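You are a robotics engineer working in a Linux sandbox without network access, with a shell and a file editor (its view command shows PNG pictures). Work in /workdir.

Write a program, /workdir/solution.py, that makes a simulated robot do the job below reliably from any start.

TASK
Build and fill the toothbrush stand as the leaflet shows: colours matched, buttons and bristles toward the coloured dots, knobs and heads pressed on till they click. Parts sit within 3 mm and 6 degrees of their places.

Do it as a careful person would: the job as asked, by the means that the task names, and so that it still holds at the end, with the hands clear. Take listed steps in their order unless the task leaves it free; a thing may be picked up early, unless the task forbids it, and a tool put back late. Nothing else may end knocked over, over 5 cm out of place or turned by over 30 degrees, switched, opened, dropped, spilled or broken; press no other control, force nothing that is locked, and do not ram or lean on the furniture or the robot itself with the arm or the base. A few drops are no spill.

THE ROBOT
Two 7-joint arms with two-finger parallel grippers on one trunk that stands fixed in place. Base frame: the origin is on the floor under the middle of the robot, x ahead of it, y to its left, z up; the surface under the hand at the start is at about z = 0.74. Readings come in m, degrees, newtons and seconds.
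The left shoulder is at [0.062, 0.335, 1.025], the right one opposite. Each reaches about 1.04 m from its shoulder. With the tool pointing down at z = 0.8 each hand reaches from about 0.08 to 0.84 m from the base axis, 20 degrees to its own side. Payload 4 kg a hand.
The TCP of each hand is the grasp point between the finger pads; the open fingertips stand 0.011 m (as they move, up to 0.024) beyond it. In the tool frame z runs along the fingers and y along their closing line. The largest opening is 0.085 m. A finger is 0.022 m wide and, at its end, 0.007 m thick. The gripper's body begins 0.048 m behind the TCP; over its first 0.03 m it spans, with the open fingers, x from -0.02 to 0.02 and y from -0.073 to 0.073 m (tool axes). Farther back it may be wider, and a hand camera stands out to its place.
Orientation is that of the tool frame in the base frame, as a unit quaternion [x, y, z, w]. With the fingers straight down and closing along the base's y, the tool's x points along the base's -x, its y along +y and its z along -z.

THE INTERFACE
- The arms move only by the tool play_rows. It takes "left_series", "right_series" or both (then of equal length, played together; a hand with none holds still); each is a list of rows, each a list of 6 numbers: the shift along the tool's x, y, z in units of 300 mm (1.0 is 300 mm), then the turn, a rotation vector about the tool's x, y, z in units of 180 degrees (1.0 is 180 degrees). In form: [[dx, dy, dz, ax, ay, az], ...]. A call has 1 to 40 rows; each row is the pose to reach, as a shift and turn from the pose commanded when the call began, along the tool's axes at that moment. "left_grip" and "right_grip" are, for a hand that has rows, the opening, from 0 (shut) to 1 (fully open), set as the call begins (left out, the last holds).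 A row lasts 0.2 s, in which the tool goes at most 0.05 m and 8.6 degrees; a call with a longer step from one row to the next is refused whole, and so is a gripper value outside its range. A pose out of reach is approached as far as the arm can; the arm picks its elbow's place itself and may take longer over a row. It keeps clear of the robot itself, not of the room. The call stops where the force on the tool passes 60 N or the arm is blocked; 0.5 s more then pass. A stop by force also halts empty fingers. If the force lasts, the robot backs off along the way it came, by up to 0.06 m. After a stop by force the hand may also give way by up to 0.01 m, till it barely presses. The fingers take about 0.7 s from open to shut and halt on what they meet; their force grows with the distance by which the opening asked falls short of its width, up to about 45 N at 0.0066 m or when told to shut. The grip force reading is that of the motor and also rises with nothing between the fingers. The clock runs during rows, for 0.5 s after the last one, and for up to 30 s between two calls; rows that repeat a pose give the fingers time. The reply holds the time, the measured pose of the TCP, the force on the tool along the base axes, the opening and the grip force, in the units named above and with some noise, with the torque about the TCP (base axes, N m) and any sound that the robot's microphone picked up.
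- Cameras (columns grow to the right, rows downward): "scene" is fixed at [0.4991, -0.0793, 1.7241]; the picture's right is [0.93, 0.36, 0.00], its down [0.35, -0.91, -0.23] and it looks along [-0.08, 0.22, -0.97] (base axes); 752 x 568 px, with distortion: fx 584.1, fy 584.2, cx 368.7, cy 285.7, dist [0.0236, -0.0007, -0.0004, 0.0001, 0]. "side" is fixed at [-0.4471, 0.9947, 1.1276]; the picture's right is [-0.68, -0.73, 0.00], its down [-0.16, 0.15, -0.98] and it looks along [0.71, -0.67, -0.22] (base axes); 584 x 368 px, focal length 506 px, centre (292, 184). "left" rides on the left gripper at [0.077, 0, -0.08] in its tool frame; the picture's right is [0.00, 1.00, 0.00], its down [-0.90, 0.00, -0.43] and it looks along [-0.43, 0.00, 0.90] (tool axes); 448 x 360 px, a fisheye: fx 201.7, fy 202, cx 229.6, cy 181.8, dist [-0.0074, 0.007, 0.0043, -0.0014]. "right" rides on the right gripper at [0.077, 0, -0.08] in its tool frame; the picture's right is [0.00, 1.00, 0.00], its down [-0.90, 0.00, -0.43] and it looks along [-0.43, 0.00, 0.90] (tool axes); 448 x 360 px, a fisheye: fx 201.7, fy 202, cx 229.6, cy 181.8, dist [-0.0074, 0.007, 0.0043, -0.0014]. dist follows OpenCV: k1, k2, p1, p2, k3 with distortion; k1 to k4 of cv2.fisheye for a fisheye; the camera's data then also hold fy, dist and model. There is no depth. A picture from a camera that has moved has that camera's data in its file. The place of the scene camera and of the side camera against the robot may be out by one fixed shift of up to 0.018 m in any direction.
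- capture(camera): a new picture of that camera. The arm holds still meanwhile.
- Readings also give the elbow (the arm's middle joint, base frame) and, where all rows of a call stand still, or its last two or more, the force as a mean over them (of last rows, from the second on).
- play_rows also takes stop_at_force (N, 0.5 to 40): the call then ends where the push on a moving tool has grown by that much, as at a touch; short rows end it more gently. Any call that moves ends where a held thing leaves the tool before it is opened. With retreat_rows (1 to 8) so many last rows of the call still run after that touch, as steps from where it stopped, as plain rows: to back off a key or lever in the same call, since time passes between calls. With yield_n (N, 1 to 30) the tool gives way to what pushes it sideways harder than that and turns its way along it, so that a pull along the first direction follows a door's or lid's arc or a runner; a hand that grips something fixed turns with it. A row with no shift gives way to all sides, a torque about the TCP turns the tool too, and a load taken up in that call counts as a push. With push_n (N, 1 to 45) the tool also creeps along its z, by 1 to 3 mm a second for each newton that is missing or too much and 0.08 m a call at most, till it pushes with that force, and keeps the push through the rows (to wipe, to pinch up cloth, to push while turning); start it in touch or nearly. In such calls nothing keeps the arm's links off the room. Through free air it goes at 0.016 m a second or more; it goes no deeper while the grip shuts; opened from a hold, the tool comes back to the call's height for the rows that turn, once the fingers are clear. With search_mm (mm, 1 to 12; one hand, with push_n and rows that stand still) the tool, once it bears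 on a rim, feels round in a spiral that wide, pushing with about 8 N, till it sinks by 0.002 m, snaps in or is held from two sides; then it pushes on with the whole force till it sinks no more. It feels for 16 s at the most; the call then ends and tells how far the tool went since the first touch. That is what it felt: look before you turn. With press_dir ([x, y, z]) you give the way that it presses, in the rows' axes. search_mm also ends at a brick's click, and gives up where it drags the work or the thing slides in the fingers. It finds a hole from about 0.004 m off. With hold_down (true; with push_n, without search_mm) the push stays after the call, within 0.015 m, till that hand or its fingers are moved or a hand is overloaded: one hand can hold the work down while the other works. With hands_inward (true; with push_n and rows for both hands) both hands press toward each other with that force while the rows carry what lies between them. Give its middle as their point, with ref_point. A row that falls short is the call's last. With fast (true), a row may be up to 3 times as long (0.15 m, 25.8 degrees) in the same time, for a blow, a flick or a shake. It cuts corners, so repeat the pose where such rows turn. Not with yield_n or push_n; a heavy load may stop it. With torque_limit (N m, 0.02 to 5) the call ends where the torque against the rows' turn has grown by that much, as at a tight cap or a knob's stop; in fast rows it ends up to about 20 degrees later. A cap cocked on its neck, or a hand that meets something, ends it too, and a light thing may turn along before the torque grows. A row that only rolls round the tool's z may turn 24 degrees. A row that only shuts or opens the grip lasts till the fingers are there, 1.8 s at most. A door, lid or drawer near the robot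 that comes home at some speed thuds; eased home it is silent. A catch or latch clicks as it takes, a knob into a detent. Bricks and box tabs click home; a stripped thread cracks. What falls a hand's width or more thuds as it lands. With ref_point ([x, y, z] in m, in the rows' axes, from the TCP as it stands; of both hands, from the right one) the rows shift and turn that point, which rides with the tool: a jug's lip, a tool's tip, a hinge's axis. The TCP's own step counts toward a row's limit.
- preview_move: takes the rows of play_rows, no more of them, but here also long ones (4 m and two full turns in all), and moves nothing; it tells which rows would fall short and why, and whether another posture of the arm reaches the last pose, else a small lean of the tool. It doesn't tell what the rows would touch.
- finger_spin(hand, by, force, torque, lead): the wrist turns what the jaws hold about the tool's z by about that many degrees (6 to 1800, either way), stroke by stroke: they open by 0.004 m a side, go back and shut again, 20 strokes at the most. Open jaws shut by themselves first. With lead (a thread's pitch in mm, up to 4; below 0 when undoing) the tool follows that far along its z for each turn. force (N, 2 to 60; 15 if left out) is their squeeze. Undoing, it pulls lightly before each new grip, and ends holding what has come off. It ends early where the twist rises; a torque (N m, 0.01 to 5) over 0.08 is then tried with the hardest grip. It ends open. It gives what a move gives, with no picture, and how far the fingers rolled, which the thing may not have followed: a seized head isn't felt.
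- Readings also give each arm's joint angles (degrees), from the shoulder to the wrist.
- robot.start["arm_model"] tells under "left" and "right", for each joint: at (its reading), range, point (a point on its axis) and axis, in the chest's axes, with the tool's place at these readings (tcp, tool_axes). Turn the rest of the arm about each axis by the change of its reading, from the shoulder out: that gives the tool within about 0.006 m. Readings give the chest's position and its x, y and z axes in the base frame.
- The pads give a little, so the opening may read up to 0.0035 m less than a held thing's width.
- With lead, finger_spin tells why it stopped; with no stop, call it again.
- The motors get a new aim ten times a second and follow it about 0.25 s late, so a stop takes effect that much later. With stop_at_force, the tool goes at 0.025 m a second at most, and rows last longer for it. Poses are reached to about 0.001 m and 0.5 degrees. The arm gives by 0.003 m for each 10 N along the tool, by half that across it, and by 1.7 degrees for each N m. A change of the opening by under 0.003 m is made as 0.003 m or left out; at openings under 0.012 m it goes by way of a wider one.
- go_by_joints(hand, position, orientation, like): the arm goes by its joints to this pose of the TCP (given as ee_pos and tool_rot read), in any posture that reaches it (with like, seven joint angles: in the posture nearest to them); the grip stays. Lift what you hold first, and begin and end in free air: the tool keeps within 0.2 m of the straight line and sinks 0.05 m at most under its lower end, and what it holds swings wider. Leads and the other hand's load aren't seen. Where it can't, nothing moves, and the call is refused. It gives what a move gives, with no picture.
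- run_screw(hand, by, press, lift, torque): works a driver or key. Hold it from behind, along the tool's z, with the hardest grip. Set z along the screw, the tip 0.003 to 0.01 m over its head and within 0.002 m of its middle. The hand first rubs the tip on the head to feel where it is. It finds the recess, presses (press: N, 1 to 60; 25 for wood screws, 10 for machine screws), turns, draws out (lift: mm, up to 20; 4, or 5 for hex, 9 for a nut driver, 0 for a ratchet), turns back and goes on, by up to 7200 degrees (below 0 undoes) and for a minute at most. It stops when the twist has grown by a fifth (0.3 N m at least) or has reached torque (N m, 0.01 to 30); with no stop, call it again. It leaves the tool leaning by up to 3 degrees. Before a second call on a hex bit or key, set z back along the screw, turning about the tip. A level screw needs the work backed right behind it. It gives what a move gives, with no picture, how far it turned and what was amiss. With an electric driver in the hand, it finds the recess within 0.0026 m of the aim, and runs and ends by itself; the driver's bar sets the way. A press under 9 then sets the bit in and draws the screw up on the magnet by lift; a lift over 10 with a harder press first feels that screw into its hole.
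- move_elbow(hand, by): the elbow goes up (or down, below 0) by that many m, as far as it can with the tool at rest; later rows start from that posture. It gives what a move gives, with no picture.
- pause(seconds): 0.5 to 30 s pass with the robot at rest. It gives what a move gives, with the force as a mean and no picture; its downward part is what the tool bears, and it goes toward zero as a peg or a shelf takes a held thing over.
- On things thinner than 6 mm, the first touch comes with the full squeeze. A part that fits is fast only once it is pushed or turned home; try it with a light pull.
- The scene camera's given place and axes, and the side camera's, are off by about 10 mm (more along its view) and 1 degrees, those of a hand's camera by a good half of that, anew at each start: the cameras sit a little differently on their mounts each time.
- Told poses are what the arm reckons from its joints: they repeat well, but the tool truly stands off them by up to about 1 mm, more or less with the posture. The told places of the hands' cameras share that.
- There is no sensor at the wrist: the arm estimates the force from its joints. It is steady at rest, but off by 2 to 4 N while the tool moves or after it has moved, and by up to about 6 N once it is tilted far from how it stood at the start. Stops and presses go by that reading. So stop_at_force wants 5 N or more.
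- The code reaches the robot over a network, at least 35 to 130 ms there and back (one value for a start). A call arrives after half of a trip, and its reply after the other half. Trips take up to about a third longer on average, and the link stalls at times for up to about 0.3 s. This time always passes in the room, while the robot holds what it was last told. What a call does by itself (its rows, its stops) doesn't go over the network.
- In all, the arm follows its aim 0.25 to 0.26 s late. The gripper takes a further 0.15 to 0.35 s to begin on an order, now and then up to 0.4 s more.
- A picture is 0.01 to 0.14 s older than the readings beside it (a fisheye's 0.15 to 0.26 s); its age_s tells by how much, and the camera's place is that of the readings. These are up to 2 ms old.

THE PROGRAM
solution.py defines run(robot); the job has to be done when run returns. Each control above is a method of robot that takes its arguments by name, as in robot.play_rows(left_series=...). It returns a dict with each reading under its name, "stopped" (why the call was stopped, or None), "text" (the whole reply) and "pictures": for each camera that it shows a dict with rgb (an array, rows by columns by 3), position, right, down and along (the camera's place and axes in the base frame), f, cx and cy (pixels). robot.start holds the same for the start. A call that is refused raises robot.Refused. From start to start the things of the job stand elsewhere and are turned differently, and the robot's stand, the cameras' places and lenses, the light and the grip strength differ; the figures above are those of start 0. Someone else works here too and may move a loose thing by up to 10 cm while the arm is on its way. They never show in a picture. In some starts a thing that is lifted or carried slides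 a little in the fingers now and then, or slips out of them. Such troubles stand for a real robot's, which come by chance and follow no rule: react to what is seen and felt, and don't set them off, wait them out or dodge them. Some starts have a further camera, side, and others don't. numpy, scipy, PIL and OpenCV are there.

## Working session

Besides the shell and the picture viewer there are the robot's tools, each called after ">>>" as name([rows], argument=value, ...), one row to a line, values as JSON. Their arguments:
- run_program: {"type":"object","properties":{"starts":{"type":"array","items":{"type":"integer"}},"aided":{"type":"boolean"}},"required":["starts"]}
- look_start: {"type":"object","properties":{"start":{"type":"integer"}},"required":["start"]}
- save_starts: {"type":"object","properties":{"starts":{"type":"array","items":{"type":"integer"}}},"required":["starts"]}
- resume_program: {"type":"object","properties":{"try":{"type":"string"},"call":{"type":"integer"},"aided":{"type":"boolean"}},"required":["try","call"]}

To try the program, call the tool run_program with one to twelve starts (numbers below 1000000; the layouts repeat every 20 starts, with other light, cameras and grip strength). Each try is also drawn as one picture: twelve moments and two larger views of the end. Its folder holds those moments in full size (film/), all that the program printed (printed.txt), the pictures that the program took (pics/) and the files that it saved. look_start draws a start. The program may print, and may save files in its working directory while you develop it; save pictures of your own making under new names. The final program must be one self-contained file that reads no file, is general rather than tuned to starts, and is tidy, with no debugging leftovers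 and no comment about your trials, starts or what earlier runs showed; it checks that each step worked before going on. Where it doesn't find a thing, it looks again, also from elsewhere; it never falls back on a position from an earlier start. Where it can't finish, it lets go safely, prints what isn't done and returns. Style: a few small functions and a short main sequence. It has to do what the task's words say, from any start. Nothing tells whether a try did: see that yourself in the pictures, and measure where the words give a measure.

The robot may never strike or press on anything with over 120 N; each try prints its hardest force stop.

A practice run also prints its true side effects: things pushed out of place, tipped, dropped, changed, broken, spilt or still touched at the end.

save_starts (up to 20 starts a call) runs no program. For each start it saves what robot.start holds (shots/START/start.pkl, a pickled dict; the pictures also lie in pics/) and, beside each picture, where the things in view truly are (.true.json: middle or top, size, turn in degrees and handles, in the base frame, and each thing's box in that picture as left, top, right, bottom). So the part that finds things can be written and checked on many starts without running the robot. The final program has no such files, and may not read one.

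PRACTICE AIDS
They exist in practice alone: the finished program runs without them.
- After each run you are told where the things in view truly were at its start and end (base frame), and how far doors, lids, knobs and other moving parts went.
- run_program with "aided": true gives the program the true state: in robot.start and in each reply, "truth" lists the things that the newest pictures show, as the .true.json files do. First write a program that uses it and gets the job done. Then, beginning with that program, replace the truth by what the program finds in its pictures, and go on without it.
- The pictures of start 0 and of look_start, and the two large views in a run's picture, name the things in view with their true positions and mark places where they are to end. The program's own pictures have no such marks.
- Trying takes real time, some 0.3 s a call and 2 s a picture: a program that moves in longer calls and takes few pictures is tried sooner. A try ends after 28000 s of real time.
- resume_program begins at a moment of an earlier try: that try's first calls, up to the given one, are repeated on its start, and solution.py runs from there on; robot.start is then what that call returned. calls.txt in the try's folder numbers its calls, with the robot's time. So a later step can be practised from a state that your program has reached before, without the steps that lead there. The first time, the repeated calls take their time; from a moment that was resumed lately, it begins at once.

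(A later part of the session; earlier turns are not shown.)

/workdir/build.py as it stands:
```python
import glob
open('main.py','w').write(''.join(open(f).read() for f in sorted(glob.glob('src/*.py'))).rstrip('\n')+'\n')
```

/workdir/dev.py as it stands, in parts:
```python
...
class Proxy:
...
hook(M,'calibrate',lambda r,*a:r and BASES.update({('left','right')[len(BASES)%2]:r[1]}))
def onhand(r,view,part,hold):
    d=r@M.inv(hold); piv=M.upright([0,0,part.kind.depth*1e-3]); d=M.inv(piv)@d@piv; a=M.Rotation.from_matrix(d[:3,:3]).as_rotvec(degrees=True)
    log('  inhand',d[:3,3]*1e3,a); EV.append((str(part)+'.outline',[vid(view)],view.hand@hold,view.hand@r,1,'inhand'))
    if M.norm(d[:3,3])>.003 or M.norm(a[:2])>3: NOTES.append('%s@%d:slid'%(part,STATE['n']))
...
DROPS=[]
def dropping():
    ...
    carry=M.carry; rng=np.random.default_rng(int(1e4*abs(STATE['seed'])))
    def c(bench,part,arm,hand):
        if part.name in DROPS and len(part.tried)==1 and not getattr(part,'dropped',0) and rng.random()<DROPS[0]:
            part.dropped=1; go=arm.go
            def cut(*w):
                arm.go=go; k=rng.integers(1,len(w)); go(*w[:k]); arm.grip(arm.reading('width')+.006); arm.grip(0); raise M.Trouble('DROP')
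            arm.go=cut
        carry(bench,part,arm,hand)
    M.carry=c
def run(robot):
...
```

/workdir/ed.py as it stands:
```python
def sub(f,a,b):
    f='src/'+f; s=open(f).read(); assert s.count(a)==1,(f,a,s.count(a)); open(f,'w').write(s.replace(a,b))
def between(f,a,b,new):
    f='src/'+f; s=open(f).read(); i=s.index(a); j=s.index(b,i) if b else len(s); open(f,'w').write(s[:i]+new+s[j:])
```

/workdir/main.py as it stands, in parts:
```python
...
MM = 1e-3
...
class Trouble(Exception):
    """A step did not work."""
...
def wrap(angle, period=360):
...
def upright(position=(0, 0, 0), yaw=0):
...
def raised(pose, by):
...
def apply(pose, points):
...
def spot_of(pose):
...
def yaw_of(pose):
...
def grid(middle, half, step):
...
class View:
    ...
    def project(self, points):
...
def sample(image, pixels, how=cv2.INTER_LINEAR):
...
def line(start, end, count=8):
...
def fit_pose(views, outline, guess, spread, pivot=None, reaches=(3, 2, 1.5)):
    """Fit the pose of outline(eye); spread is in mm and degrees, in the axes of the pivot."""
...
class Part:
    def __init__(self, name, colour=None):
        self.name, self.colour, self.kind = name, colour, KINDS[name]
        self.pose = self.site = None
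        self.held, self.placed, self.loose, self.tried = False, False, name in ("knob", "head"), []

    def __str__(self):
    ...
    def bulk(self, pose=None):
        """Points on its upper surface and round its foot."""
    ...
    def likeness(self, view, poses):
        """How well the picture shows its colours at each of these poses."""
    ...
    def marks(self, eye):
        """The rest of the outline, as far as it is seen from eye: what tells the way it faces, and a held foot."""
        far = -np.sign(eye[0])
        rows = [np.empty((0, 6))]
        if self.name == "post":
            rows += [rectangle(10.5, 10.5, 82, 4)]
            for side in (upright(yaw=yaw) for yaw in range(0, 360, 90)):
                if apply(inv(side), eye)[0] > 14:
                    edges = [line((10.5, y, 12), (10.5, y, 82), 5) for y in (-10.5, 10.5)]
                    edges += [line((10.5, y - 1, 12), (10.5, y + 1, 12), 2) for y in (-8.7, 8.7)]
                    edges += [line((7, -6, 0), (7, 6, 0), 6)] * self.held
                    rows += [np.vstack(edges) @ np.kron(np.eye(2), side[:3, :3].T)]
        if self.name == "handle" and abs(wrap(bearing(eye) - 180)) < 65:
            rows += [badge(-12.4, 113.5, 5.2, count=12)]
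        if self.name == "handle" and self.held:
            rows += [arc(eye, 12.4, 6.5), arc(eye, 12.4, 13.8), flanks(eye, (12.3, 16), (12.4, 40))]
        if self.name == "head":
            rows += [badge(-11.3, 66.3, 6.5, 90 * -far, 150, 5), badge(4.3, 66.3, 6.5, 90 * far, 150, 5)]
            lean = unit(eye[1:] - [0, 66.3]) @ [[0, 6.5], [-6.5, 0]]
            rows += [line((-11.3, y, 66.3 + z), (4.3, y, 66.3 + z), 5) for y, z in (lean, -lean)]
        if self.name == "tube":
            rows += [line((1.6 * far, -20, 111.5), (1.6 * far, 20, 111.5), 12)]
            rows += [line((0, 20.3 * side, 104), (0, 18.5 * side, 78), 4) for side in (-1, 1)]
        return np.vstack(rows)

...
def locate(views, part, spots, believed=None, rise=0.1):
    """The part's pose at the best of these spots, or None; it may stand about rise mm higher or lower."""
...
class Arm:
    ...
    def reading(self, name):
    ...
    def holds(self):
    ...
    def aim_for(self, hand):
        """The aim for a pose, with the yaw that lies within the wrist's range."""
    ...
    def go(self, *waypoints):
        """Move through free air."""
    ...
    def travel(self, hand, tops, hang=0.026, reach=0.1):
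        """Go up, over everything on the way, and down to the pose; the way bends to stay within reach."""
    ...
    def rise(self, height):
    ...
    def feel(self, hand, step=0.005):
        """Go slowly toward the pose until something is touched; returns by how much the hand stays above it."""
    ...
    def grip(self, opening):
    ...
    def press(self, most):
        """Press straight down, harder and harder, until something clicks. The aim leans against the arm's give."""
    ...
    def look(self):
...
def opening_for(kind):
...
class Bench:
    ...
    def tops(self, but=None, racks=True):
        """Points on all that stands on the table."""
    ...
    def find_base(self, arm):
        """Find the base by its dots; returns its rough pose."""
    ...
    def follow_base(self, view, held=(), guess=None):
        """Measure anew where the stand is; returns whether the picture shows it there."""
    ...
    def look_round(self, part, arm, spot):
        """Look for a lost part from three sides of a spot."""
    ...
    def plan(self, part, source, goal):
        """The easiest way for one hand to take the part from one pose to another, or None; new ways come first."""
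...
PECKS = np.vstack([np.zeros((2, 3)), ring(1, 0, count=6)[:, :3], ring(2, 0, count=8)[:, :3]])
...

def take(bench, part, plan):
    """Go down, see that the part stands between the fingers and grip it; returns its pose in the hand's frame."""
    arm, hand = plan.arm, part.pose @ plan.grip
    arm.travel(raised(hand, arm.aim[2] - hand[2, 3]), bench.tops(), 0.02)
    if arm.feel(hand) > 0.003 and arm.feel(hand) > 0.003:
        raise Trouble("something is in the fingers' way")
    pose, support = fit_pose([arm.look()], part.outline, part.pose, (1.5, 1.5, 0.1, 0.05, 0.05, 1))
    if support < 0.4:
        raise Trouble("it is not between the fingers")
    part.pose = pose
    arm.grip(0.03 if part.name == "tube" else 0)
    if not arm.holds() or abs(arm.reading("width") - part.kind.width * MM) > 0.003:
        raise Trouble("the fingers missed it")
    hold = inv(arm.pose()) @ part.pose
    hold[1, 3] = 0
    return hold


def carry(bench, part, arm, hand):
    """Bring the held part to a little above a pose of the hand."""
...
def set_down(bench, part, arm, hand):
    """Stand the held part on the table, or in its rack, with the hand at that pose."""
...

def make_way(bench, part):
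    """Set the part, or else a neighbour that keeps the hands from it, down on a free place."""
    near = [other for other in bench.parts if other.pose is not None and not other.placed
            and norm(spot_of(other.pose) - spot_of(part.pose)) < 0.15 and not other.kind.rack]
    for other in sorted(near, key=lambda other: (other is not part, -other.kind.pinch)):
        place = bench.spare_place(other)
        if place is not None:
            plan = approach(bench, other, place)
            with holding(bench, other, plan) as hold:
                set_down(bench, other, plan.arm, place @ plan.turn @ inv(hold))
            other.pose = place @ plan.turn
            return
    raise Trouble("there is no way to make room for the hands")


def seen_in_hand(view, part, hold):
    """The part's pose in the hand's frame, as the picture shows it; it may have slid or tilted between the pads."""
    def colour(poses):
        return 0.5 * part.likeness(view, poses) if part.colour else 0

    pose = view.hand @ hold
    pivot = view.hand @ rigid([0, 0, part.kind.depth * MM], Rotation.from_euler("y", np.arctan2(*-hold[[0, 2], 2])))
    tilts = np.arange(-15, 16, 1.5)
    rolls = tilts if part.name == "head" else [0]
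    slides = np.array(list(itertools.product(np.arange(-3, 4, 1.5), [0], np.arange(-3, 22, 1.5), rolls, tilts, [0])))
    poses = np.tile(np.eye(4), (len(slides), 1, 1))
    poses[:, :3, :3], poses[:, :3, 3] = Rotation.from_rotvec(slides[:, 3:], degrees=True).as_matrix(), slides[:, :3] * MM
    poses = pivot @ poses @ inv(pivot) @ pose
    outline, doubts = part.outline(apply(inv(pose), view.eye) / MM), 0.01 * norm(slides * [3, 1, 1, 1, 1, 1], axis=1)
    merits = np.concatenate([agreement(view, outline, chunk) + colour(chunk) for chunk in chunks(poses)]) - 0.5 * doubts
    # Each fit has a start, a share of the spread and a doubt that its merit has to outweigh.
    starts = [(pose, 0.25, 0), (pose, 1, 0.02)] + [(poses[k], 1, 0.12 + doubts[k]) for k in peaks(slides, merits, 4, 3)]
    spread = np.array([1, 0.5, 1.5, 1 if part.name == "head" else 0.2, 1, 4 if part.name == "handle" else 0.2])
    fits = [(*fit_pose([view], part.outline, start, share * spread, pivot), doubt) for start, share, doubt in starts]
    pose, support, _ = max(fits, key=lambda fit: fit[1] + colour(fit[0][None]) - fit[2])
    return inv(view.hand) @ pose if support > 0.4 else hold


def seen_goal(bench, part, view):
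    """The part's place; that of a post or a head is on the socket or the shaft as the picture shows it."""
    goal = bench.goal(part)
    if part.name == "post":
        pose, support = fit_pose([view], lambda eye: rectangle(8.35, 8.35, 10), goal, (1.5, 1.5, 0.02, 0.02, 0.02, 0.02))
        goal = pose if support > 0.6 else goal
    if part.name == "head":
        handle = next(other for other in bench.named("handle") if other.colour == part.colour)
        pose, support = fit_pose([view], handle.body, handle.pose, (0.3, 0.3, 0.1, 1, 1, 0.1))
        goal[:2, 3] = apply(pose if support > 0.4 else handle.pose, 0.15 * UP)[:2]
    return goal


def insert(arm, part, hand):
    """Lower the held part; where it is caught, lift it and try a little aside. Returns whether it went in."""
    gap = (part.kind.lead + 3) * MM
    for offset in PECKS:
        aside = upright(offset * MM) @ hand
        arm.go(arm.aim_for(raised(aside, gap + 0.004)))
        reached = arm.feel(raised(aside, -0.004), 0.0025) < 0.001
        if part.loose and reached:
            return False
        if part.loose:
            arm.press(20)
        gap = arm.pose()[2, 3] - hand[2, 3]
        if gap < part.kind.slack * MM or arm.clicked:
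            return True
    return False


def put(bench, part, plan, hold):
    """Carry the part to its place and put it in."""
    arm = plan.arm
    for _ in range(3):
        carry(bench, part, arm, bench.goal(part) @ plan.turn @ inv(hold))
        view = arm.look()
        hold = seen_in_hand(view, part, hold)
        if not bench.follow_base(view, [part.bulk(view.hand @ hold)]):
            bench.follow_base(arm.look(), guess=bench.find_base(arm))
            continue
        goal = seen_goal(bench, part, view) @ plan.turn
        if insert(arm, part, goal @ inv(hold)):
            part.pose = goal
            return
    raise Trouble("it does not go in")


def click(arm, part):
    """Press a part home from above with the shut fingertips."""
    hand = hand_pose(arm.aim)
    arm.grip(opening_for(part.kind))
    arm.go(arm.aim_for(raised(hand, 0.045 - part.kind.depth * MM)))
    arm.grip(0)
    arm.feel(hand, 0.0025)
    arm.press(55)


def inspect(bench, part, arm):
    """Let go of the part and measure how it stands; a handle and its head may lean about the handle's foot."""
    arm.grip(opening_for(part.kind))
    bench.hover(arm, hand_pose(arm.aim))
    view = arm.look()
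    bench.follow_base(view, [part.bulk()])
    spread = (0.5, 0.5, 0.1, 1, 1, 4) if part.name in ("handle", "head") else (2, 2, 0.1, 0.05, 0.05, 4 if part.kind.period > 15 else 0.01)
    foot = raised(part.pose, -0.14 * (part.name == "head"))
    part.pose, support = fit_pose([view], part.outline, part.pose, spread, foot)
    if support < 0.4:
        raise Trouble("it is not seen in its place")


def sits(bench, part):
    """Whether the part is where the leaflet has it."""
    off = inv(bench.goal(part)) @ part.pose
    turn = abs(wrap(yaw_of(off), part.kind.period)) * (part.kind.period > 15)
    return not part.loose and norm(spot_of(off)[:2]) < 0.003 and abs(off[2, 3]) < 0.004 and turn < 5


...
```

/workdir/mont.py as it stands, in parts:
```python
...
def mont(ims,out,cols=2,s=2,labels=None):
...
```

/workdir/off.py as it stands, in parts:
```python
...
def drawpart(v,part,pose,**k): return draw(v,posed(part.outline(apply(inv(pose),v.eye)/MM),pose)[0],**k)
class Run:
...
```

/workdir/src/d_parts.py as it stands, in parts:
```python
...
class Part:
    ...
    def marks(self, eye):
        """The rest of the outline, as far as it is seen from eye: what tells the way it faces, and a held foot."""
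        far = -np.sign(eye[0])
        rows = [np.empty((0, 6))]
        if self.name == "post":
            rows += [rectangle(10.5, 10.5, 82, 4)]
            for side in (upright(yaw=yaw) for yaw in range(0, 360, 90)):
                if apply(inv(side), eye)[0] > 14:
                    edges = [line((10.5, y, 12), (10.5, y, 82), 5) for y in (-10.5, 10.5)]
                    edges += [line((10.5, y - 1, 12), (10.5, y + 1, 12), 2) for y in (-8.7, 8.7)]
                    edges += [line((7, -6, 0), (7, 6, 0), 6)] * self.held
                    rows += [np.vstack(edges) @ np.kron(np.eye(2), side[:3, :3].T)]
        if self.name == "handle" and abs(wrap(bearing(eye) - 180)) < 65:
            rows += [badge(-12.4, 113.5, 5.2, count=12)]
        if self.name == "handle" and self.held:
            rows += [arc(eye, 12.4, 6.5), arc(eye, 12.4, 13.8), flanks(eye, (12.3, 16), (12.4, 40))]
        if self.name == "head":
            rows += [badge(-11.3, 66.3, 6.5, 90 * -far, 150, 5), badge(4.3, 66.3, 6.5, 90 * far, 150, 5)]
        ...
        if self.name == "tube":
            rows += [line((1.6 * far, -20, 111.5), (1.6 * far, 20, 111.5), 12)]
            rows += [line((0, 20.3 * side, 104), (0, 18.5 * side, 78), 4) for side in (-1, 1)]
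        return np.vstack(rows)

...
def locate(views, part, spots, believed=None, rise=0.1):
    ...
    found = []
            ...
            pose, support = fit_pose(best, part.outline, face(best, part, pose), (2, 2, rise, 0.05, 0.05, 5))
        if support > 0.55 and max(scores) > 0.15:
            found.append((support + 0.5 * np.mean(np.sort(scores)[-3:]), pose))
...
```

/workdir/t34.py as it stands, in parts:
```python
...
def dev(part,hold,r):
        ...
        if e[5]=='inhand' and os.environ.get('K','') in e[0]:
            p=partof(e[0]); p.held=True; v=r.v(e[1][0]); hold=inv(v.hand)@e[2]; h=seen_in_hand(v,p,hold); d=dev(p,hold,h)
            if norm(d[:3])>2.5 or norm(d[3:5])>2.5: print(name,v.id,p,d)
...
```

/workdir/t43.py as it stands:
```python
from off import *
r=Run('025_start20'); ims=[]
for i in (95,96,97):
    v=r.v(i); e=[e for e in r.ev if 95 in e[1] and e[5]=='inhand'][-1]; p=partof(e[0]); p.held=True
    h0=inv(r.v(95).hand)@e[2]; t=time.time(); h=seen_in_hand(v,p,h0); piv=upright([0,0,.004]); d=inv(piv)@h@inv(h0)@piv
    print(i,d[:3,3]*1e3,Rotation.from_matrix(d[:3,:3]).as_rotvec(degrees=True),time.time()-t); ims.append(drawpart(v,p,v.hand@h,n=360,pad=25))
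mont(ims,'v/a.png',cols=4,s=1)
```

```bash
cd /workdir && cat > t45.py <<'E'
from off import *
import glob
for f in sorted(glob.glob('runs/02[1235]_*/dev.pkl')):
    n=f.split('/')[1]; r=Run(n); out=[]
    for e in r.ev:
        if 'tube' in e[0] and e[5] in('inhand','take','inspect'):
            v=r.v(e[1][0]); t=[t for t in v.truth or [] if 'paste' in t['name']]
            if not t: continue
            p=Part('tube'); ty=t[0]['yaw']+90
            a,s=fit_pose([v],p.outline,e[3],(1,1,.1,.05,.05,5),reaches=(6,3,2,1.5))
            out.append('%s %.0f>%.0f(%.2f)'%(e[5][:4],wrap(yaw_of(e[3])-ty,180),wrap(yaw_of(a)-ty,180),s))
    if out: print(n,'; '.join(out))
E
python t45.py; ./lg 025_start20 610 680 | grep -v "fit\|play\|view" | cut -c1-120 | head -20
```

```text
021_start10 take -4>4(0.72); inha -4>-3(0.78); insp -1>-0(0.92)
021_start12 take -0>0(0.88); inha -0>0(0.90); insp -0>-0(0.89)
021_start13 take 1>0(0.73)
021_start14 take 0>1(0.85); inha -0>-1(0.95); insp 0>0(0.84)
022_start13 take -0>-6(0.57); take -6>1(0.67); inha -5>2(0.86); insp 0>0(0.93)
022_start16 take -0>-1(0.74); inha -0>-1(0.88); insp -1>-1(0.84)
022_start18 take 1>0(0.88); inha 2>6(0.81); insp 0>-0(0.86)
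022_start19 take 1>-11(0.67); inha 1>-1(0.88); insp -1>-1(0.94)
023_start21 take 6>2(0.89); inha 6>3(0.91); insp 1>1(0.90); take 0>2(0.65); inha 0>-9(0.80); insp 1>1(0.94)
023_start22 take -5>4(0.67); take 8>7(0.75); inha 8>-1(0.90); insp 0>0(0.96); take 2>3(0.71); inha 2>1(0.83); insp 0>0(0.88)
023_start23 take 1>2(0.83); inha 1>4(0.87); insp 0>0(0.86)
023_start29 take 0>8(0.67); inha -0>-1(0.85); insp -0>-0(0.92)
023_start33 take 0>-0(0.84); take 6>0(0.77); take 0>12(0.64); inha 0>2(0.86); insp 1>1(0.81)
023_start35 take -1>-1(0.87); take 6>1(0.74); inha 5>3(0.82); insp -0>-1(0.87); take 0>2(0.74); inha 1>2(0.79); insp 1>1(0.98)
023_start37 take 0>5(0.72); inha 0>-1(0.86); insp -1>-1(0.84)
025_start20 take -0>11(0.63); inha -0>-4(0.70); insp 1>1(0.87)
025_start31 take -0>-3(0.84); inha -0>-1(0.70); insp 1>1(0.83)
 610 935 ===== tube [563.5 39.3 740.7][73.2 -0. -0. ]
 610 935 plan tube right grip [-287. -16.] turn 0
 612 938 l go_b [ 379.2 400.5 1100.2] F [0.8 0.7 0.8] w48.3 g0 q3467 [ -8. 94. 83. 122.] 
 618 952 plan tube left grip [304. -8.] turn 0
 620 966 r go_b [ 380.6 -399.4 1099.9] F [-2.3 0.4 1.3] w52.8 g0 q3467 [ 5. 95. 83. 123.] 
 625 977 plan tube right grip [-289. -16.] turn 0
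 627 993 l go_b [ 379.7 400. 1099.7] F [0.4 0.5 1.6] w53.6 g0 q3467 [ 1. 95. 83. 122.] 
 648 1026 search tube [563.5 38.4 741.8][74.2 -0. -0. ]
 650 1031 r go_b [ 380. -400.3 1100.4] F [-0.9 0.2 1.2] w84.8 g0 q3467 [ -3. 94. 84. 123.] 
 662 1049 search tube [563.7 40.2 743.9][70.1 -0. 0. ]
 662 1049 plan tube right grip [-290. -16.] turn 0
 664 1062 l go_b [ 380.2 399.9 1100.5] F [ 0.6 -0.5 0.7] w85.1 g0 q3467 [ 6. 94. 84. 123.] 
 670 1076 plan tube right grip [-290. -16.] turn 0
 673 1084 gap -0.3
```

```bash
cd /workdir && cat > t46.py <<'E'
from off import *
import glob
rows=[]
for f in sorted(glob.glob('runs/02[1235]_*/dev.pkl')):
    n=f.split('/')[1]; r=Run(n); seen=set()
    for e in r.ev:
        if 'tube' in e[0] and e[5]=='locate' and len(e[1])==1 and e[1][0] not in seen:
            seen.add(e[1][0]); v=r.v(e[1][0]); t=[t for t in v.truth or [] if 'paste' in t['name']]
            if not t: continue
            p=Part('tube'); T=upright([*t[0]['centre'][:2],e[2][2,3]],t[0]['yaw']+90)
            a=locate([v],p,grid(spot_of(T),.008,.002),T); b,s=fit_pose([v],p.outline,T,(2,2,.1,.05,.05,5)); eye=apply(inv(T),v.eye)
            rows.append((99 if a is None else wrap(yaw_of(a)-yaw_of(T)),wrap(yaw_of(b)-yaw_of(T)),s,p.likeness(v,T[None])[0],n[4:],v.id,v,b))
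print('locate err',[round(x[0]) for x in rows]); print('from truth',[round(x[1]) for x in rows]); print('min sup',sorted(round(x[2],2) for x in rows)[:5],'min like',sorted(round(float(x[3]),2) for x in rows)[:5])
bad=sorted(rows,key=lambda x:-abs(x[0]))[:5]
mont([drawpart(x[6],Part('tube'),x[7],n=330) for x in bad],'v/a.png',cols=5,s=1,labels=['%s:%d %.0f'%(x[4][5:],x[5],x[0]) for x in bad])
E
python t46.py
```

```text
locate err [5, -5, 1, 0, 0, 4, 0, 8, 0, 7, 0, 6, -5, 6, 8, 1, -5, 0, 6, 6, 2, 0, 6, 0, -5, -126, 1, 7, 1, 1]
from truth [-3, 2, 1, 0, 0, 3, 0, 7, 0, 6, 0, 6, -5, 6, 5, 1, -2, 0, 1, 1, 2, -1, 4, 0, -5, 0, 1, 0, 1, 1]
min sup [np.float64(0.66), np.float64(0.72), np.float64(0.72), np.float64(0.73), np.float64(0.73)] min like [0.13, 0.18, 0.18, 0.18, 0.19]
```

View /workdir/v/a.png

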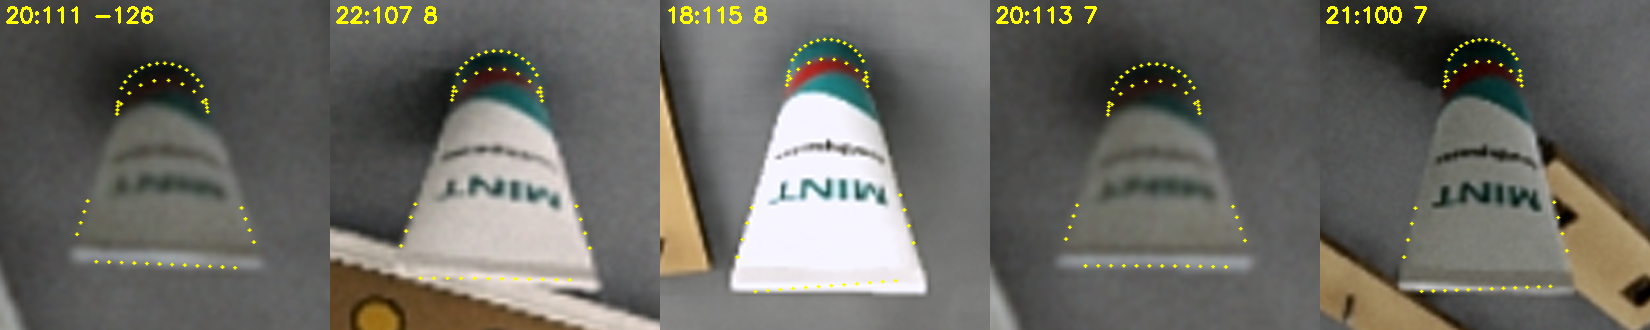

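```bash
cd /workdir && python - <<'E'
from off import *
import glob
rows=[]; X=np.arange(-6,8,.2)
for f in sorted(glob.glob('runs/02[1235]_*/dev.pkl')):
    n=f.split('/')[1]; r=Run(n); seen=set()
    for e in r.ev:
        if 'tube' in e[0] and e[5] in('locate','inspect','take') and len(e[1])==1 and e[1][0] not in seen:
            seen.add(e[1][0]); v=r.v(e[1][0]); t=[t for t in v.truth or [] if 'paste' in t['name']]
            if not t: continue
            p=Part('tube'); T=upright([*t[0]['centre'][:2],e[2][2,3]],t[0]['yaw']+90)
            T,s=fit_pose([v],p.body,T,(2,2,.1,.05,.05,.01)); eye=apply(inv(T),v.eye)/MM; far=-np.sign(eye[0])
            if s<.6 or abs(eye[1])>abs(eye[0]): continue
            P=np.array([[(far*x,y,110) for y in range(-12,13,4)] for x in X])*MM
            w=sample(v.rgb.mean(2),v.project(apply(T,P))).mean(1); g=np.gradient(w)
            if -g.min()>g.max(): rows.append((abs(eye[0])/(eye[2]-110),X[g.argmin()],e[5][:3]))
for k in('loc','ins','tak'):
    a=np.array([x[:2] for x in rows if x[2]==k]); a=a[a[:,0].argsort()]; print(k,' '.join('%.2f:%.1f'%tuple(x) for x in a))
E
```

```text
loc 0.45:3.2 0.46:2.8 0.47:2.4 0.49:2.2 0.54:3.2 0.56:2.8 0.57:4.2 0.58:3.8 0.61:4.4 0.66:4.0 0.67:3.2 0.70:4.0 0.74:3.6 0.75:3.8 0.79:3.4 0.84:5.0 0.86:4.4 0.87:4.6 0.95:3.8 0.95:4.4
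ins 0.37:3.2 0.38:2.4 0.40:1.2 0.41:3.2 0.43:3.0 0.43:2.6 0.43:2.6 0.44:2.0 0.45:2.0 0.45:2.8 0.46:2.6 0.47:3.2 0.47:2.0 0.47:2.8 0.47:1.8 0.49:3.0 0.49:2.0 0.49:1.8 0.51:1.2
tak 0.90:3.2 1.61:6.0 1.62:7.4 1.72:-6.0 1.98:5.4 2.01:7.8 2.04:7.8 2.07:-5.0 2.15:-4.6 2.92:-6.0
```

```bash
cd /workdir && python - <<'E'
from ed import *
sub('d_parts.py',"line((1.6 * far, -20, 111.5), (1.6 * far, 20, 111.5), 12)","line((1.4 * far, -22, 113), (1.4 * far, 22, 113), 12)")
sub('d_parts.py',"max(scores) > 0.15","max(scores) > 0.1")
E
python t46.py; python t45.py | sed 's/([0-9.]*)//g' | cut -c5- | tr '\n' '|'
```

```text
locate err [0, 0, 0, 0, 0, 0, 0, 1, 0, 0, 0, 1, 0, 2, 2, 0, 0, 0, 1, 1, 0, -1, 1, 0, 0, 0, 1, -1, 0, 3]
from truth [1, 0, -4, 0, 0, 0, 0, 1, 0, 0, 0, 1, -2, 2, 2, 0, 0, 0, 1, 1, 0, -1, 1, 0, 0, 0, 1, 0, 0, 3]
min sup [np.float64(0.67), np.float64(0.69), np.float64(0.69), np.float64(0.7), np.float64(0.71)] min like [0.13, 0.18, 0.18, 0.18, 0.19]
start10 take -4>2; inha -4>11; insp -1>-0|start12 take -0>3; inha -0>14; insp -0>0|start13 take 1>3|start14 take 0>0; inha -0>14; insp 0>0|start13 take -0>1; take -6>-1; inha -5>-6; insp 0>0|start16 take -0>6; inha -0>-1; insp -1>-1|start18 take 1>-8; inha 2>3; insp 0>0|start19 take 1>3; inha 1>-10; insp -1>-1|start21 take 6>6; inha 6>-9; insp 1>1; take 0>0; inha 0>1; insp 1>1|start22 take -5>1; take 8>4; inha 8>13; insp 0>0; take 2>9; inha 2>-13; insp 0>0|start23 take 1>-5; inha 1>9; insp 0>0|start29 take 0>0; inha -0>11; insp -0>-0|start33 take 0>4; take 6>3; take 0>4; inha 0>7; insp 1>1|start35 take -1>2; take 6>1; inha 5>-6; insp -0>-0; take 0>2; inha 1>-6; insp 1>1|start37 take 0>5; inha 0>16; insp -1>-1|start20 take -0>8; inha -0>-7; insp 1>0|start31 take -0>7; inha -0>17; insp 1>0|
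```

```bash
cd /workdir && K=tube python t34.py 023_start21 023_start22 023_start29 023_start33 023_start37 025_start31 025_start20 022_start13 023_start23 023_start35 022_start16 022_start18 022_start19 2>&1 | cut -c1-200; python - <<'E'
from off import *
import glob
out=[]
for f in sorted(glob.glob('runs/02[235]_*/dev.pkl')):
    r=Run(f.split('/')[1])
    for e in r.ev:
        if 'tube' in e[0] and e[5]=='take':
            v=r.v(e[1][0]); p=Part('tube'); a,s=fit_pose([v],p.outline,e[2],(1.5,1.5,.1,.05,.05,1)); out.append('%.2f>%.2f(%.1f)'%(e[4],s,(inv(e[2])@a)[0,3]*1e3))
print(' '.join(out))
E
```

```text
tube 16 mean [-0.2  0.2  0.2 -0.1 -0.1  0. ] sd [0.4 0.2 0.7 0.1 0.4 0. ] slid err xy,z,tilt: median [0.6 1.1 1.2] max [10.6 14.3  7.7]
3.929518461227417
0.59>0.84(0.6) 0.61>0.75(0.4) 0.76>0.77(0.1) 0.89>0.80(-0.6) 0.71>0.87(-0.0) 0.82>0.85(-0.3) 0.44>0.64(-0.1) 0.58>0.83(0.8) 0.77>0.88(0.1) 0.54>0.69(0.1) 0.81>0.71(-0.5) 0.65>0.84(-0.1) 0.84>0.84(0.5) 0.66>0.76(-0.1) 0.57>0.77(-0.4) 0.88>0.72(-0.5) 0.66>0.68(-0.4) 0.71>0.72(0.5) 0.64>0.65(0.8) 0.67>0.65(-1.6) 0.86>0.76(-0.4)
```

```bash
cd /workdir && python - <<'E'
from ed import *
sub('d_parts.py','''        self.pose = self.site = None
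        self.held, self.placed, self.loose, self.tried = False, False, name in ("knob", "head"), []
''','''        self.pose = self.site = self.hold = None  # hold: its pose in the frame of the hand that has it
        self.placed, self.loose, self.tried = False, name in ("knob", "head"), []
''')
sub('d_parts.py',"6)] * self.held","6)] * (self.hold is not None)")
sub('d_parts.py','and self.held:','and self.hold is not None:')
s=open('src/g_job.py').read()
def grab(a,b):
    i=s.index(a); return s[i:s.index(b,i)]
inhand=grab('def seen_in_hand','def seen_goal').replace("def seen_in_hand(view, part, hold):","def seen_in_hand(view, part):").replace("pose = view.hand @ hold\n","hold, pose = part.hold, view.hand @ part.hold\n")
new=s[:s.index('def take')]+'''def take(bench, part, plan):
    """Go down, see that the part stands between the fingers and grip it."""
    arm, hand = plan.arm, part.pose @ plan.grip
    arm.travel(raised(hand, arm.aim[2] - hand[2, 3]), bench.tops(), 0.02)
    if arm.feel(hand) > 0.003 and arm.feel(hand) > 0.003:
        raise Trouble("something is in the fingers' way")
    pose, support = fit_pose([arm.look()], part.outline, part.pose, (1.5, 1.5, 0.1, 0.05, 0.05, 1))
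    if support < 0.4:
        raise Trouble("it is not between the fingers")
    arm.grip(0.03 if part.name == "tube" else 0)
    if not arm.holds() or abs(arm.reading("width") - part.kind.width * MM) > 0.003:
        raise Trouble("the fingers missed it")
    part.pose, part.hold, arm.clicked = pose, inv(arm.pose()) @ pose, False
    part.hold[1, 3] = 0


'''+inhand+'''def carry(bench, part, arm, pose):
    """Bring the held part to a little above a pose and see how it then sits in the hand; returns the picture."""
    arm.travel(raised(pose @ inv(part.hold), (part.kind.lead + 42) * MM), bench.tops(part), norm(spot_of(part.hold)),
               max(0.1, (part.kind.steps[0][0] + 15) * MM))
    view = arm.look()
    if not arm.holds():
        raise Trouble("it slipped out of the fingers")
    part.hold = seen_in_hand(view, part)
    return view


def insert(arm, part, pose):
    """Lower the held part to a pose; where it is caught, lift it and try a little aside. Returns whether it got there."""
    hand, gap = pose @ inv(part.hold), (part.kind.lead + 3) * MM
'''+grab('    for offset in PECKS:','def put(')+'''def set_down(bench, part, arm, pose):
    """Stand the held part at a pose on the table or in its rack."""
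    carry(bench, part, arm, pose)
    insert(arm, part, pose)
    arm.grip(opening_for(part.kind))
    part.pose = pose


@contextmanager
def holding(bench, part, plan):
    """Take the part; where what is then done with it fails, it is set back or, if it has fallen, looked for."""
    arm = plan.arm
    part.tried.append(plan)
    take(bench, part, plan)
    try:
        yield
    except Trouble:
        if arm.holds():
            set_down(bench, part, arm, part.pose)
        else:
            part.pose = part.hold = None
            bench.look_round(part, arm, arm.aim[:3])
        raise
    finally:
        part.hold = None


'''+grab('def make_way','def seen_in_hand').replace('''plan) as hold:
                set_down(bench, other, plan.arm, place @ plan.turn @ inv(hold))
            other.pose = place @ plan.turn
''','''plan):
                set_down(bench, other, plan.arm, place @ plan.turn)
''')+grab('def seen_goal','def insert')+'''def put(bench, part, plan):
    """Carry the held part to its place and put it in."""
    arm = plan.arm
    for _ in range(3):
        view = carry(bench, part, arm, bench.goal(part) @ plan.turn)
        if not bench.follow_base(view, [part.bulk(view.hand @ part.hold)]):
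            bench.follow_base(arm.look(), guess=bench.find_base(arm))
            continue
        goal = seen_goal(bench, part, view) @ plan.turn
        if insert(arm, part, goal):
            part.pose = goal
            return
    raise Trouble("it does not go in")


def click(part, plan):
    """Press a part home from above with the shut fingertips."""
    arm, hand = plan.arm, part.pose @ plan.grip
    arm.grip(opening_for(part.kind))
    arm.rise(arm.aim[2] + 0.045 - part.kind.depth * MM)
    arm.go(arm.aim_for(raised(hand, 0.05 - part.kind.depth * MM)))
    arm.grip(0)
    arm.feel(hand, 0.0025)
    arm.press(55)


'''+s[s.index('def inspect'):]
new=new.replace('''plan) as hold:
        put(bench, part, plan, hold)''','''plan):
        put(bench, part, plan)''').replace("click(arm, part)\n","click(part, plan)\n")
new=new.replace('"""Whether the part is where the leaflet has it."""','"""Whether the part is where the leaflet has it; its first tries have to be the more exact."""').replace("and turn < 5","and turn < min(3 + 0.7 * len(part.tried), 5)")
open('src/g_job.py','w').write(new)
s=open('dev.py').read()
s=s.replace("def onhand(r,view,part,hold):\n","def onhand(r,view,part):\n    hold=part.hold\n").replace("def c(bench,part,arm,hand):","def c(bench,part,arm,pose):").replace("        carry(bench,part,arm,hand)\n","        return carry(bench,part,arm,pose)\n")
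open('dev.py','w').write(s)
for f in ('t34.py','t43.py','t44.py'):
    s=open(f).read().replace("p.held=True","p.hold=np.eye(4)").replace("from off import *","from off import *\ndef seen_in_hand(v,p,h): p.hold=h; return main.seen_in_hand(v,p)"); open(f,'w').write(s)
E
python build.py && sed -n '/^def insert/,/^def set_down/p' main.py && cat > solution.py <<'E'
import sys; sys.path.insert(0,'/workdir')
import dev
dev.DROPS[:]=[.15,'cup','post','rail','knob','handle','head','beaker','timer','tube']
run=dev.run
E
```

```text
def insert(arm, part, pose):
    """Lower the held part to a pose; where it is caught, lift it and try a little aside. Returns whether it got there."""
    hand, gap = pose @ inv(part.hold), (part.kind.lead + 3) * MM
    for offset in PECKS:
        aside = upright(offset * MM) @ hand
        arm.go(arm.aim_for(raised(aside, gap + 0.004)))
        reached = arm.feel(raised(aside, -0.004), 0.0025) < 0.001
        if part.loose and reached:
            return False
        if part.loose:
            arm.press(20)
        gap = arm.pose()[2, 3] - hand[2, 3]
        if gap < part.kind.slack * MM or arm.clicked:
            return True
    return False


def set_down(bench, part, arm, pose):
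```

>>> run_program(starts=[24,25,26,27], aided=true)

```text
start 24: the program ran to its end; ended at 856 s after 512 calls; force stops 0; side effects: none; picture: runs/026_start24/film.png
truly, at the start (base frame, m): square post middle [0.405, -0.209, 0.796], turned -90.0 degrees; square post middle [0.405, -0.271, 0.796], turned -90.0 degrees; brush rail middle [0.275, -0.075, 0.745], turned 84.0 degrees; blue drip cup middle [0.58, 0.267, 0.751], turned -39.0 degrees; blue toothbrush handle middle [0.5, 0.263, 0.824], turned -78.0 degrees; green drip cup middle [0.408, 0.319, 0.751], turned 22.0 degrees; green toothbrush handle middle [0.5, 0.379, 0.824], turned -115.0 degrees; red drip cup middle [0.269, 0.382, 0.751], turned 128.0 degrees; red toothbrush handle middle [0.5, 0.205, 0.824], turned -60.0 degrees; purple drip cup middle [0.326, 0.281, 0.751], turned -142.0 degrees; purple toothbrush handle middle [0.5, 0.321, 0.824], turned -98.0 degrees; rinsing beaker middle [0.698, 0.284, 0.776], turned -103.0 degrees; mint toothpaste middle [0.393, -0.356, 0.795], turned -32.0 degrees; sand timer middle [0.261, -0.308, 0.78], turned -116.0 degrees; post knob middle [0.541, -0.139, 0.75], turned 144.0 degrees; post knob middle [0.581, -0.353, 0.75], turned -134.0 degrees
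truly, at the end (base frame, m): square post middle [0.454, 0.128, 0.8], turned 90.0 degrees; square post middle [0.454, -0.128, 0.8], turned 0.0 degrees; brush rail middle [0.454, 0.0, 0.835], turned 90.0 degrees; blue drip cup middle [0.454, 0.077, 0.759], turned -111.0 degrees; blue toothbrush handle middle [0.454, 0.078, 0.831], turned -88.0 degrees; green drip cup middle [0.454, 0.026, 0.759], turned -68.0 degrees; green toothbrush handle middle [0.455, 0.026, 0.831], turned -89.0 degrees; red drip cup middle [0.454, -0.027, 0.759], turned 128.0 degrees; red toothbrush handle middle [0.454, -0.027, 0.831], turned -90.0 degrees; purple drip cup middle [0.453, -0.078, 0.759], turned -142.0 degrees; purple toothbrush handle middle [0.454, -0.077, 0.831], turned -91.0 degrees; rinsing beaker middle [0.698, 0.284, 0.776], turned -103.0 degrees; mint toothpaste middle [0.393, -0.356, 0.795], turned -32.0 degrees; sand timer middle [0.261, -0.308, 0.78], turned -116.0 degrees; post knob middle [0.454, 0.128, 0.851], turned 69.0 degrees; post knob middle [0.454, -0.128, 0.851], turned -134.0 degrees
green cup: it is not between the fingers
rail: DROP
blue handle: DROP
green head: DROP
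green head: there is no way to make room for the hands
green head: there is no way to make room for the hands
green head: there is no way to make room for the hands
green head: there is no way to make room for the hands
Stopped: the green head does not get to its place. Not done: green head, blue head, purple head, beaker, timer, tube
cpu 37 clock 856 placed 14 green cup@120:it is not between the fingers; rail@240:DROP; found[276 -77 739]; blue handle@388:DROP; found[451  78 747]; blue handle@419:slid; green head@494:DROP; found[ 485 -170  740]; green head@507:no hand can take it to its place; green head@507:there is no way to make room for the hands; green head@508:no hand can take it to its place; green head@508:there is no way to make room for the hands; green head@509:no hand can take it to its place; green head@509:there is no way to make room for the hands; green head@510:no hand can take it to its place; green head@510:there is no way to make room for the hands; green head@511:the green head does not get to its place

start 25: the program ran to its end; ended at 1350 s after 889 calls; force stops 0; side effects: none; picture: runs/026_start25/film.png
truly, at the start (base frame, m): square post middle [0.405, -0.259, 0.796], turned -90.0 degrees; square post middle [0.405, -0.321, 0.796], turned -90.0 degrees; brush rail middle [0.292, -0.009, 0.745], turned -84.0 degrees; blue drip cup middle [0.262, 0.18, 0.751], turned -125.0 degrees; blue toothbrush handle middle [0.5, 0.213, 0.824], turned -78.0 degrees; green drip cup middle [0.593, 0.265, 0.751], turned -147.0 degrees; green toothbrush handle middle [0.5, 0.329, 0.824], turned -115.0 degrees; red drip cup middle [0.33, 0.256, 0.751], turned 80.0 degrees; red toothbrush handle middle [0.5, 0.155, 0.824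], turned -60.0 degrees; purple drip cup middle [0.53, 0.422, 0.751], turned -177.0 degrees; purple toothbrush handle middle [0.5, 0.271, 0.824], turned -98.0 degrees; rinsing beaker middle [0.367, 0.372, 0.776], turned -70.0 degrees; mint toothpaste middle [0.601, -0.426, 0.795], turned -60.0 degrees; sand timer middle [0.338, -0.361, 0.78], turned -82.0 degrees; post knob middle [0.56, -0.251, 0.75], turned -64.0 degrees; post knob middle [0.26, -0.278, 0.75], turned -74.0 degrees
truly, at the end (base frame, m): square post middle [0.454, 0.078, 0.8], turned 180.0 degrees; square post middle [0.454, -0.178, 0.8], turned -90.0 degrees; brush rail middle [0.454, -0.05, 0.835], turned -90.0 degrees; blue drip cup middle [0.454, 0.028, 0.759], turned -125.0 degrees; blue toothbrush handle middle [0.454, 0.029, 0.831], turned -90.0 degrees; green drip cup middle [0.454, -0.025, 0.759], turned 162.0 degrees; green toothbrush handle middle [0.454, -0.025, 0.831], turned -90.0 degrees; red drip cup middle [0.454, -0.076, 0.759], turned 81.0 degrees; red toothbrush handle middle [0.454, -0.075, 0.831], turned -90.0 degrees; purple drip cup middle [0.454, -0.127, 0.759], turned -178.0 degrees; purple toothbrush handle middle [0.453, -0.127, 0.831], turned -90.0 degrees; rinsing beaker middle [0.387, 0.035, 0.784], turned -10.0 degrees; mint toothpaste middle [0.387, -0.049, 0.803], turned -90.0 degrees; sand timer middle [0.387, -0.129, 0.788], turned 172.0 degrees; post knob middle [0.454, 0.078, 0.851], turned -61.0 degrees; post knob middle [0.454, -0.178, 0.851], turned -74.0 degrees
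green cup: DROP
post: DROP
post: it is not found
post: it is not found
post: it is not found
knob: DROP
cpu 57 clock 1350 placed 20 green cup@122:DROP; found[593 252 740]; green cup@150:slid; post@215:DROP; foundNone; foundNone; foundNone; foundNone; foundNone; post@288:it is not found; foundNone; foundNone; foundNone; foundNone; post@349:it is not found; foundNone; foundNone; foundNone; foundNone; post@410:it is not found; foundNone; found[311 -78 742]; found[ 415 -191  760]; post@477:4pecks; knob@531:DROP; found[ 547 -207  741]

start 26: the program ran to its end; ended at 913 s after 588 calls; force stops 0; side effects: none; picture: runs/026_start26/film.png
truly, at the start (base frame, m): square post middle [0.405, -0.209, 0.796], turned -90.0 degrees; square post middle [0.405, -0.271, 0.796], turned -90.0 degrees; brush rail middle [0.261, 0.069, 0.745], turned -97.0 degrees; blue drip cup middle [0.273, 0.438, 0.751], turned 162.0 degrees; blue toothbrush handle middle [0.5, 0.263, 0.824], turned -78.0 degrees; green drip cup middle [0.642, 0.367, 0.751], turned -62.0 degrees; green toothbrush handle middle [0.5, 0.379, 0.824], turned -115.0 degrees; red drip cup middle [0.567, 0.102, 0.751], turned -148.0 degrees; red toothbrush handle middle [0.5, 0.205, 0.824], turned -60.0 degrees; purple drip cup middle [0.569, 0.222, 0.751], turned -54.0 degrees; purple toothbrush handle middle [0.5, 0.321, 0.824], turned -98.0 degrees; rinsing beaker middle [0.346, 0.346, 0.776], turned -77.0 degrees; mint toothpaste middle [0.26, -0.44, 0.795], turned -45.0 degrees; sand timer middle [0.284, -0.26, 0.78], turned -96.0 degrees; post knob middle [0.35, -0.293, 0.75], turned 108.0 degrees; post knob middle [0.581, -0.281, 0.75], turned -140.0 degrees
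truly, at the end (base frame, m): square post middle [0.454, 0.128, 0.8], turned -90.0 degrees; square post middle [0.454, -0.128, 0.8], turned -90.0 degrees; brush rail middle [0.455, 0.0, 0.835], turned -90.0 degrees; blue drip cup middle [0.454, 0.079, 0.759], turned 176.0 degrees; blue toothbrush handle middle [0.455, 0.078, 0.831], turned -90.0 degrees; green drip cup middle [0.455, 0.026, 0.759], turned -64.0 degrees; green toothbrush handle middle [0.454, 0.025, 0.831], turned -93.0 degrees; red drip cup middle [0.455, -0.026, 0.759], turned -148.0 degrees; red toothbrush handle middle [0.455, -0.025, 0.831], turned -91.0 degrees; purple drip cup middle [0.454, -0.078, 0.759], turned -10.0 degrees; purple toothbrush handle middle [0.455, -0.077, 0.831], turned -90.0 degrees; rinsing beaker middle [0.387, 0.085, 0.784], turned 29.0 degrees; mint toothpaste middle [0.387, 0.0, 0.803], turned -93.0 degrees; sand timer middle [0.386, -0.08, 0.788], turned 39.0 degrees; post knob middle [0.454, -0.128, 0.851], turned 108.0 degrees; post knob middle [0.454, 0.128, 0.851], turned -146.0 degrees
knob: DROP
cpu 40 clock 913 placed 20 blue cup@143:slid; post@206:2pecks; knob@242:DROP; found[525 -91 741]

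start 27: the program ran to its end; ended at 1461 s after 927 calls; force stops 0; side effects: none; picture: runs/026_start27/film.png
truly, at the start (base frame, m): square post middle [0.505, -0.109, 0.796], turned -90.0 degrees; square post middle [0.505, -0.171, 0.796], turned -90.0 degrees; brush rail middle [0.352, 0.088, 0.745], turned -85.0 degrees; blue drip cup middle [0.772, 0.398, 0.751], turned 141.0 degrees; blue toothbrush handle middle [0.6, 0.363, 0.824], turned -78.0 degrees; green drip cup middle [0.513, 0.517, 0.751], turned 34.0 degrees; green toothbrush handle middle [0.6, 0.479, 0.824], turned -115.0 degrees; red drip cup middle [0.533, 0.421, 0.751], turned -6.0 degrees; red toothbrush handle middle [0.6, 0.305, 0.824], turned -60.0 degrees; purple drip cup middle [0.458, 0.339, 0.751], turned 91.0 degrees; purple toothbrush handle middle [0.6, 0.421, 0.824], turned -98.0 degrees; rinsing beaker middle [0.407, 0.466, 0.776], turned -144.0 degrees; mint toothpaste middle [0.423, -0.238, 0.795], turned 39.0 degrees; sand timer middle [0.427, -0.162, 0.78], turned 62.0 degrees; post knob middle [0.34, -0.134, 0.75], turned 23.0 degrees; post knob middle [0.425, -0.097, 0.75], turned 89.0 degrees
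truly, at the end (base frame, m): square post middle [0.554, 0.228, 0.8], turned 90.0 degrees; square post middle [0.554, -0.028, 0.8], turned -89.0 degrees; brush rail middle [0.554, 0.1, 0.835], turned -90.0 degrees; blue drip cup middle [0.554, 0.177, 0.759], turned 66.0 degrees; blue toothbrush handle middle [0.554, 0.176, 0.831], turned -93.0 degrees; green drip cup middle [0.554, 0.126, 0.759], turned 35.0 degrees; green toothbrush handle middle [0.555, 0.127, 0.831], turned -90.0 degrees; red drip cup middle [0.554, 0.075, 0.759], turned -6.0 degrees; red toothbrush handle middle [0.554, 0.074, 0.831], turned -91.0 degrees; purple drip cup middle [0.554, 0.022, 0.759], turned 85.0 degrees; purple toothbrush handle middle [0.554, 0.021, 0.831], turned -83.0 degrees; rinsing beaker middle [0.487, 0.185, 0.784], turned -129.0 degrees; mint toothpaste middle [0.449, -0.086, 0.751], turned 116.0 degrees; sand timer middle [0.487, 0.021, 0.788], turned 137.0 degrees; post knob middle [0.554, -0.028, 0.851], turned 22.0 degrees; post knob middle [0.554, 0.228, 0.851], turned 88.0 degrees
green cup: it is not between the fingers
purple handle: DROP
tube: DROP
tube: it is not found
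tube: it is not found
tube: it is not found
tube: it is not found
Stopped: the tube does not get to its place. Not done: tube
cpu 57 clock 1461 placed 19 green cup@119:it is not between the fingers; purple handle@391:DROP; found[554  21 755]; blue head@507:2pecks; tube@616:DROP; foundNone; found[ 409 -103  747]; foundNone; foundNone; foundNone; foundNone; tube@703:it is not found; found[ 411 -102  747]; foundNone; foundNone; foundNone; foundNone; tube@777:it is not found; found[ 408 -103  747]; foundNone; foundNone; foundNone; foundNone; tube@851:it is not found; found[ 409 -104  747]; foundNone; foundNone; foundNone; foundNone; tube@925:it is not found; tube@926:the tube does not get to its place
```

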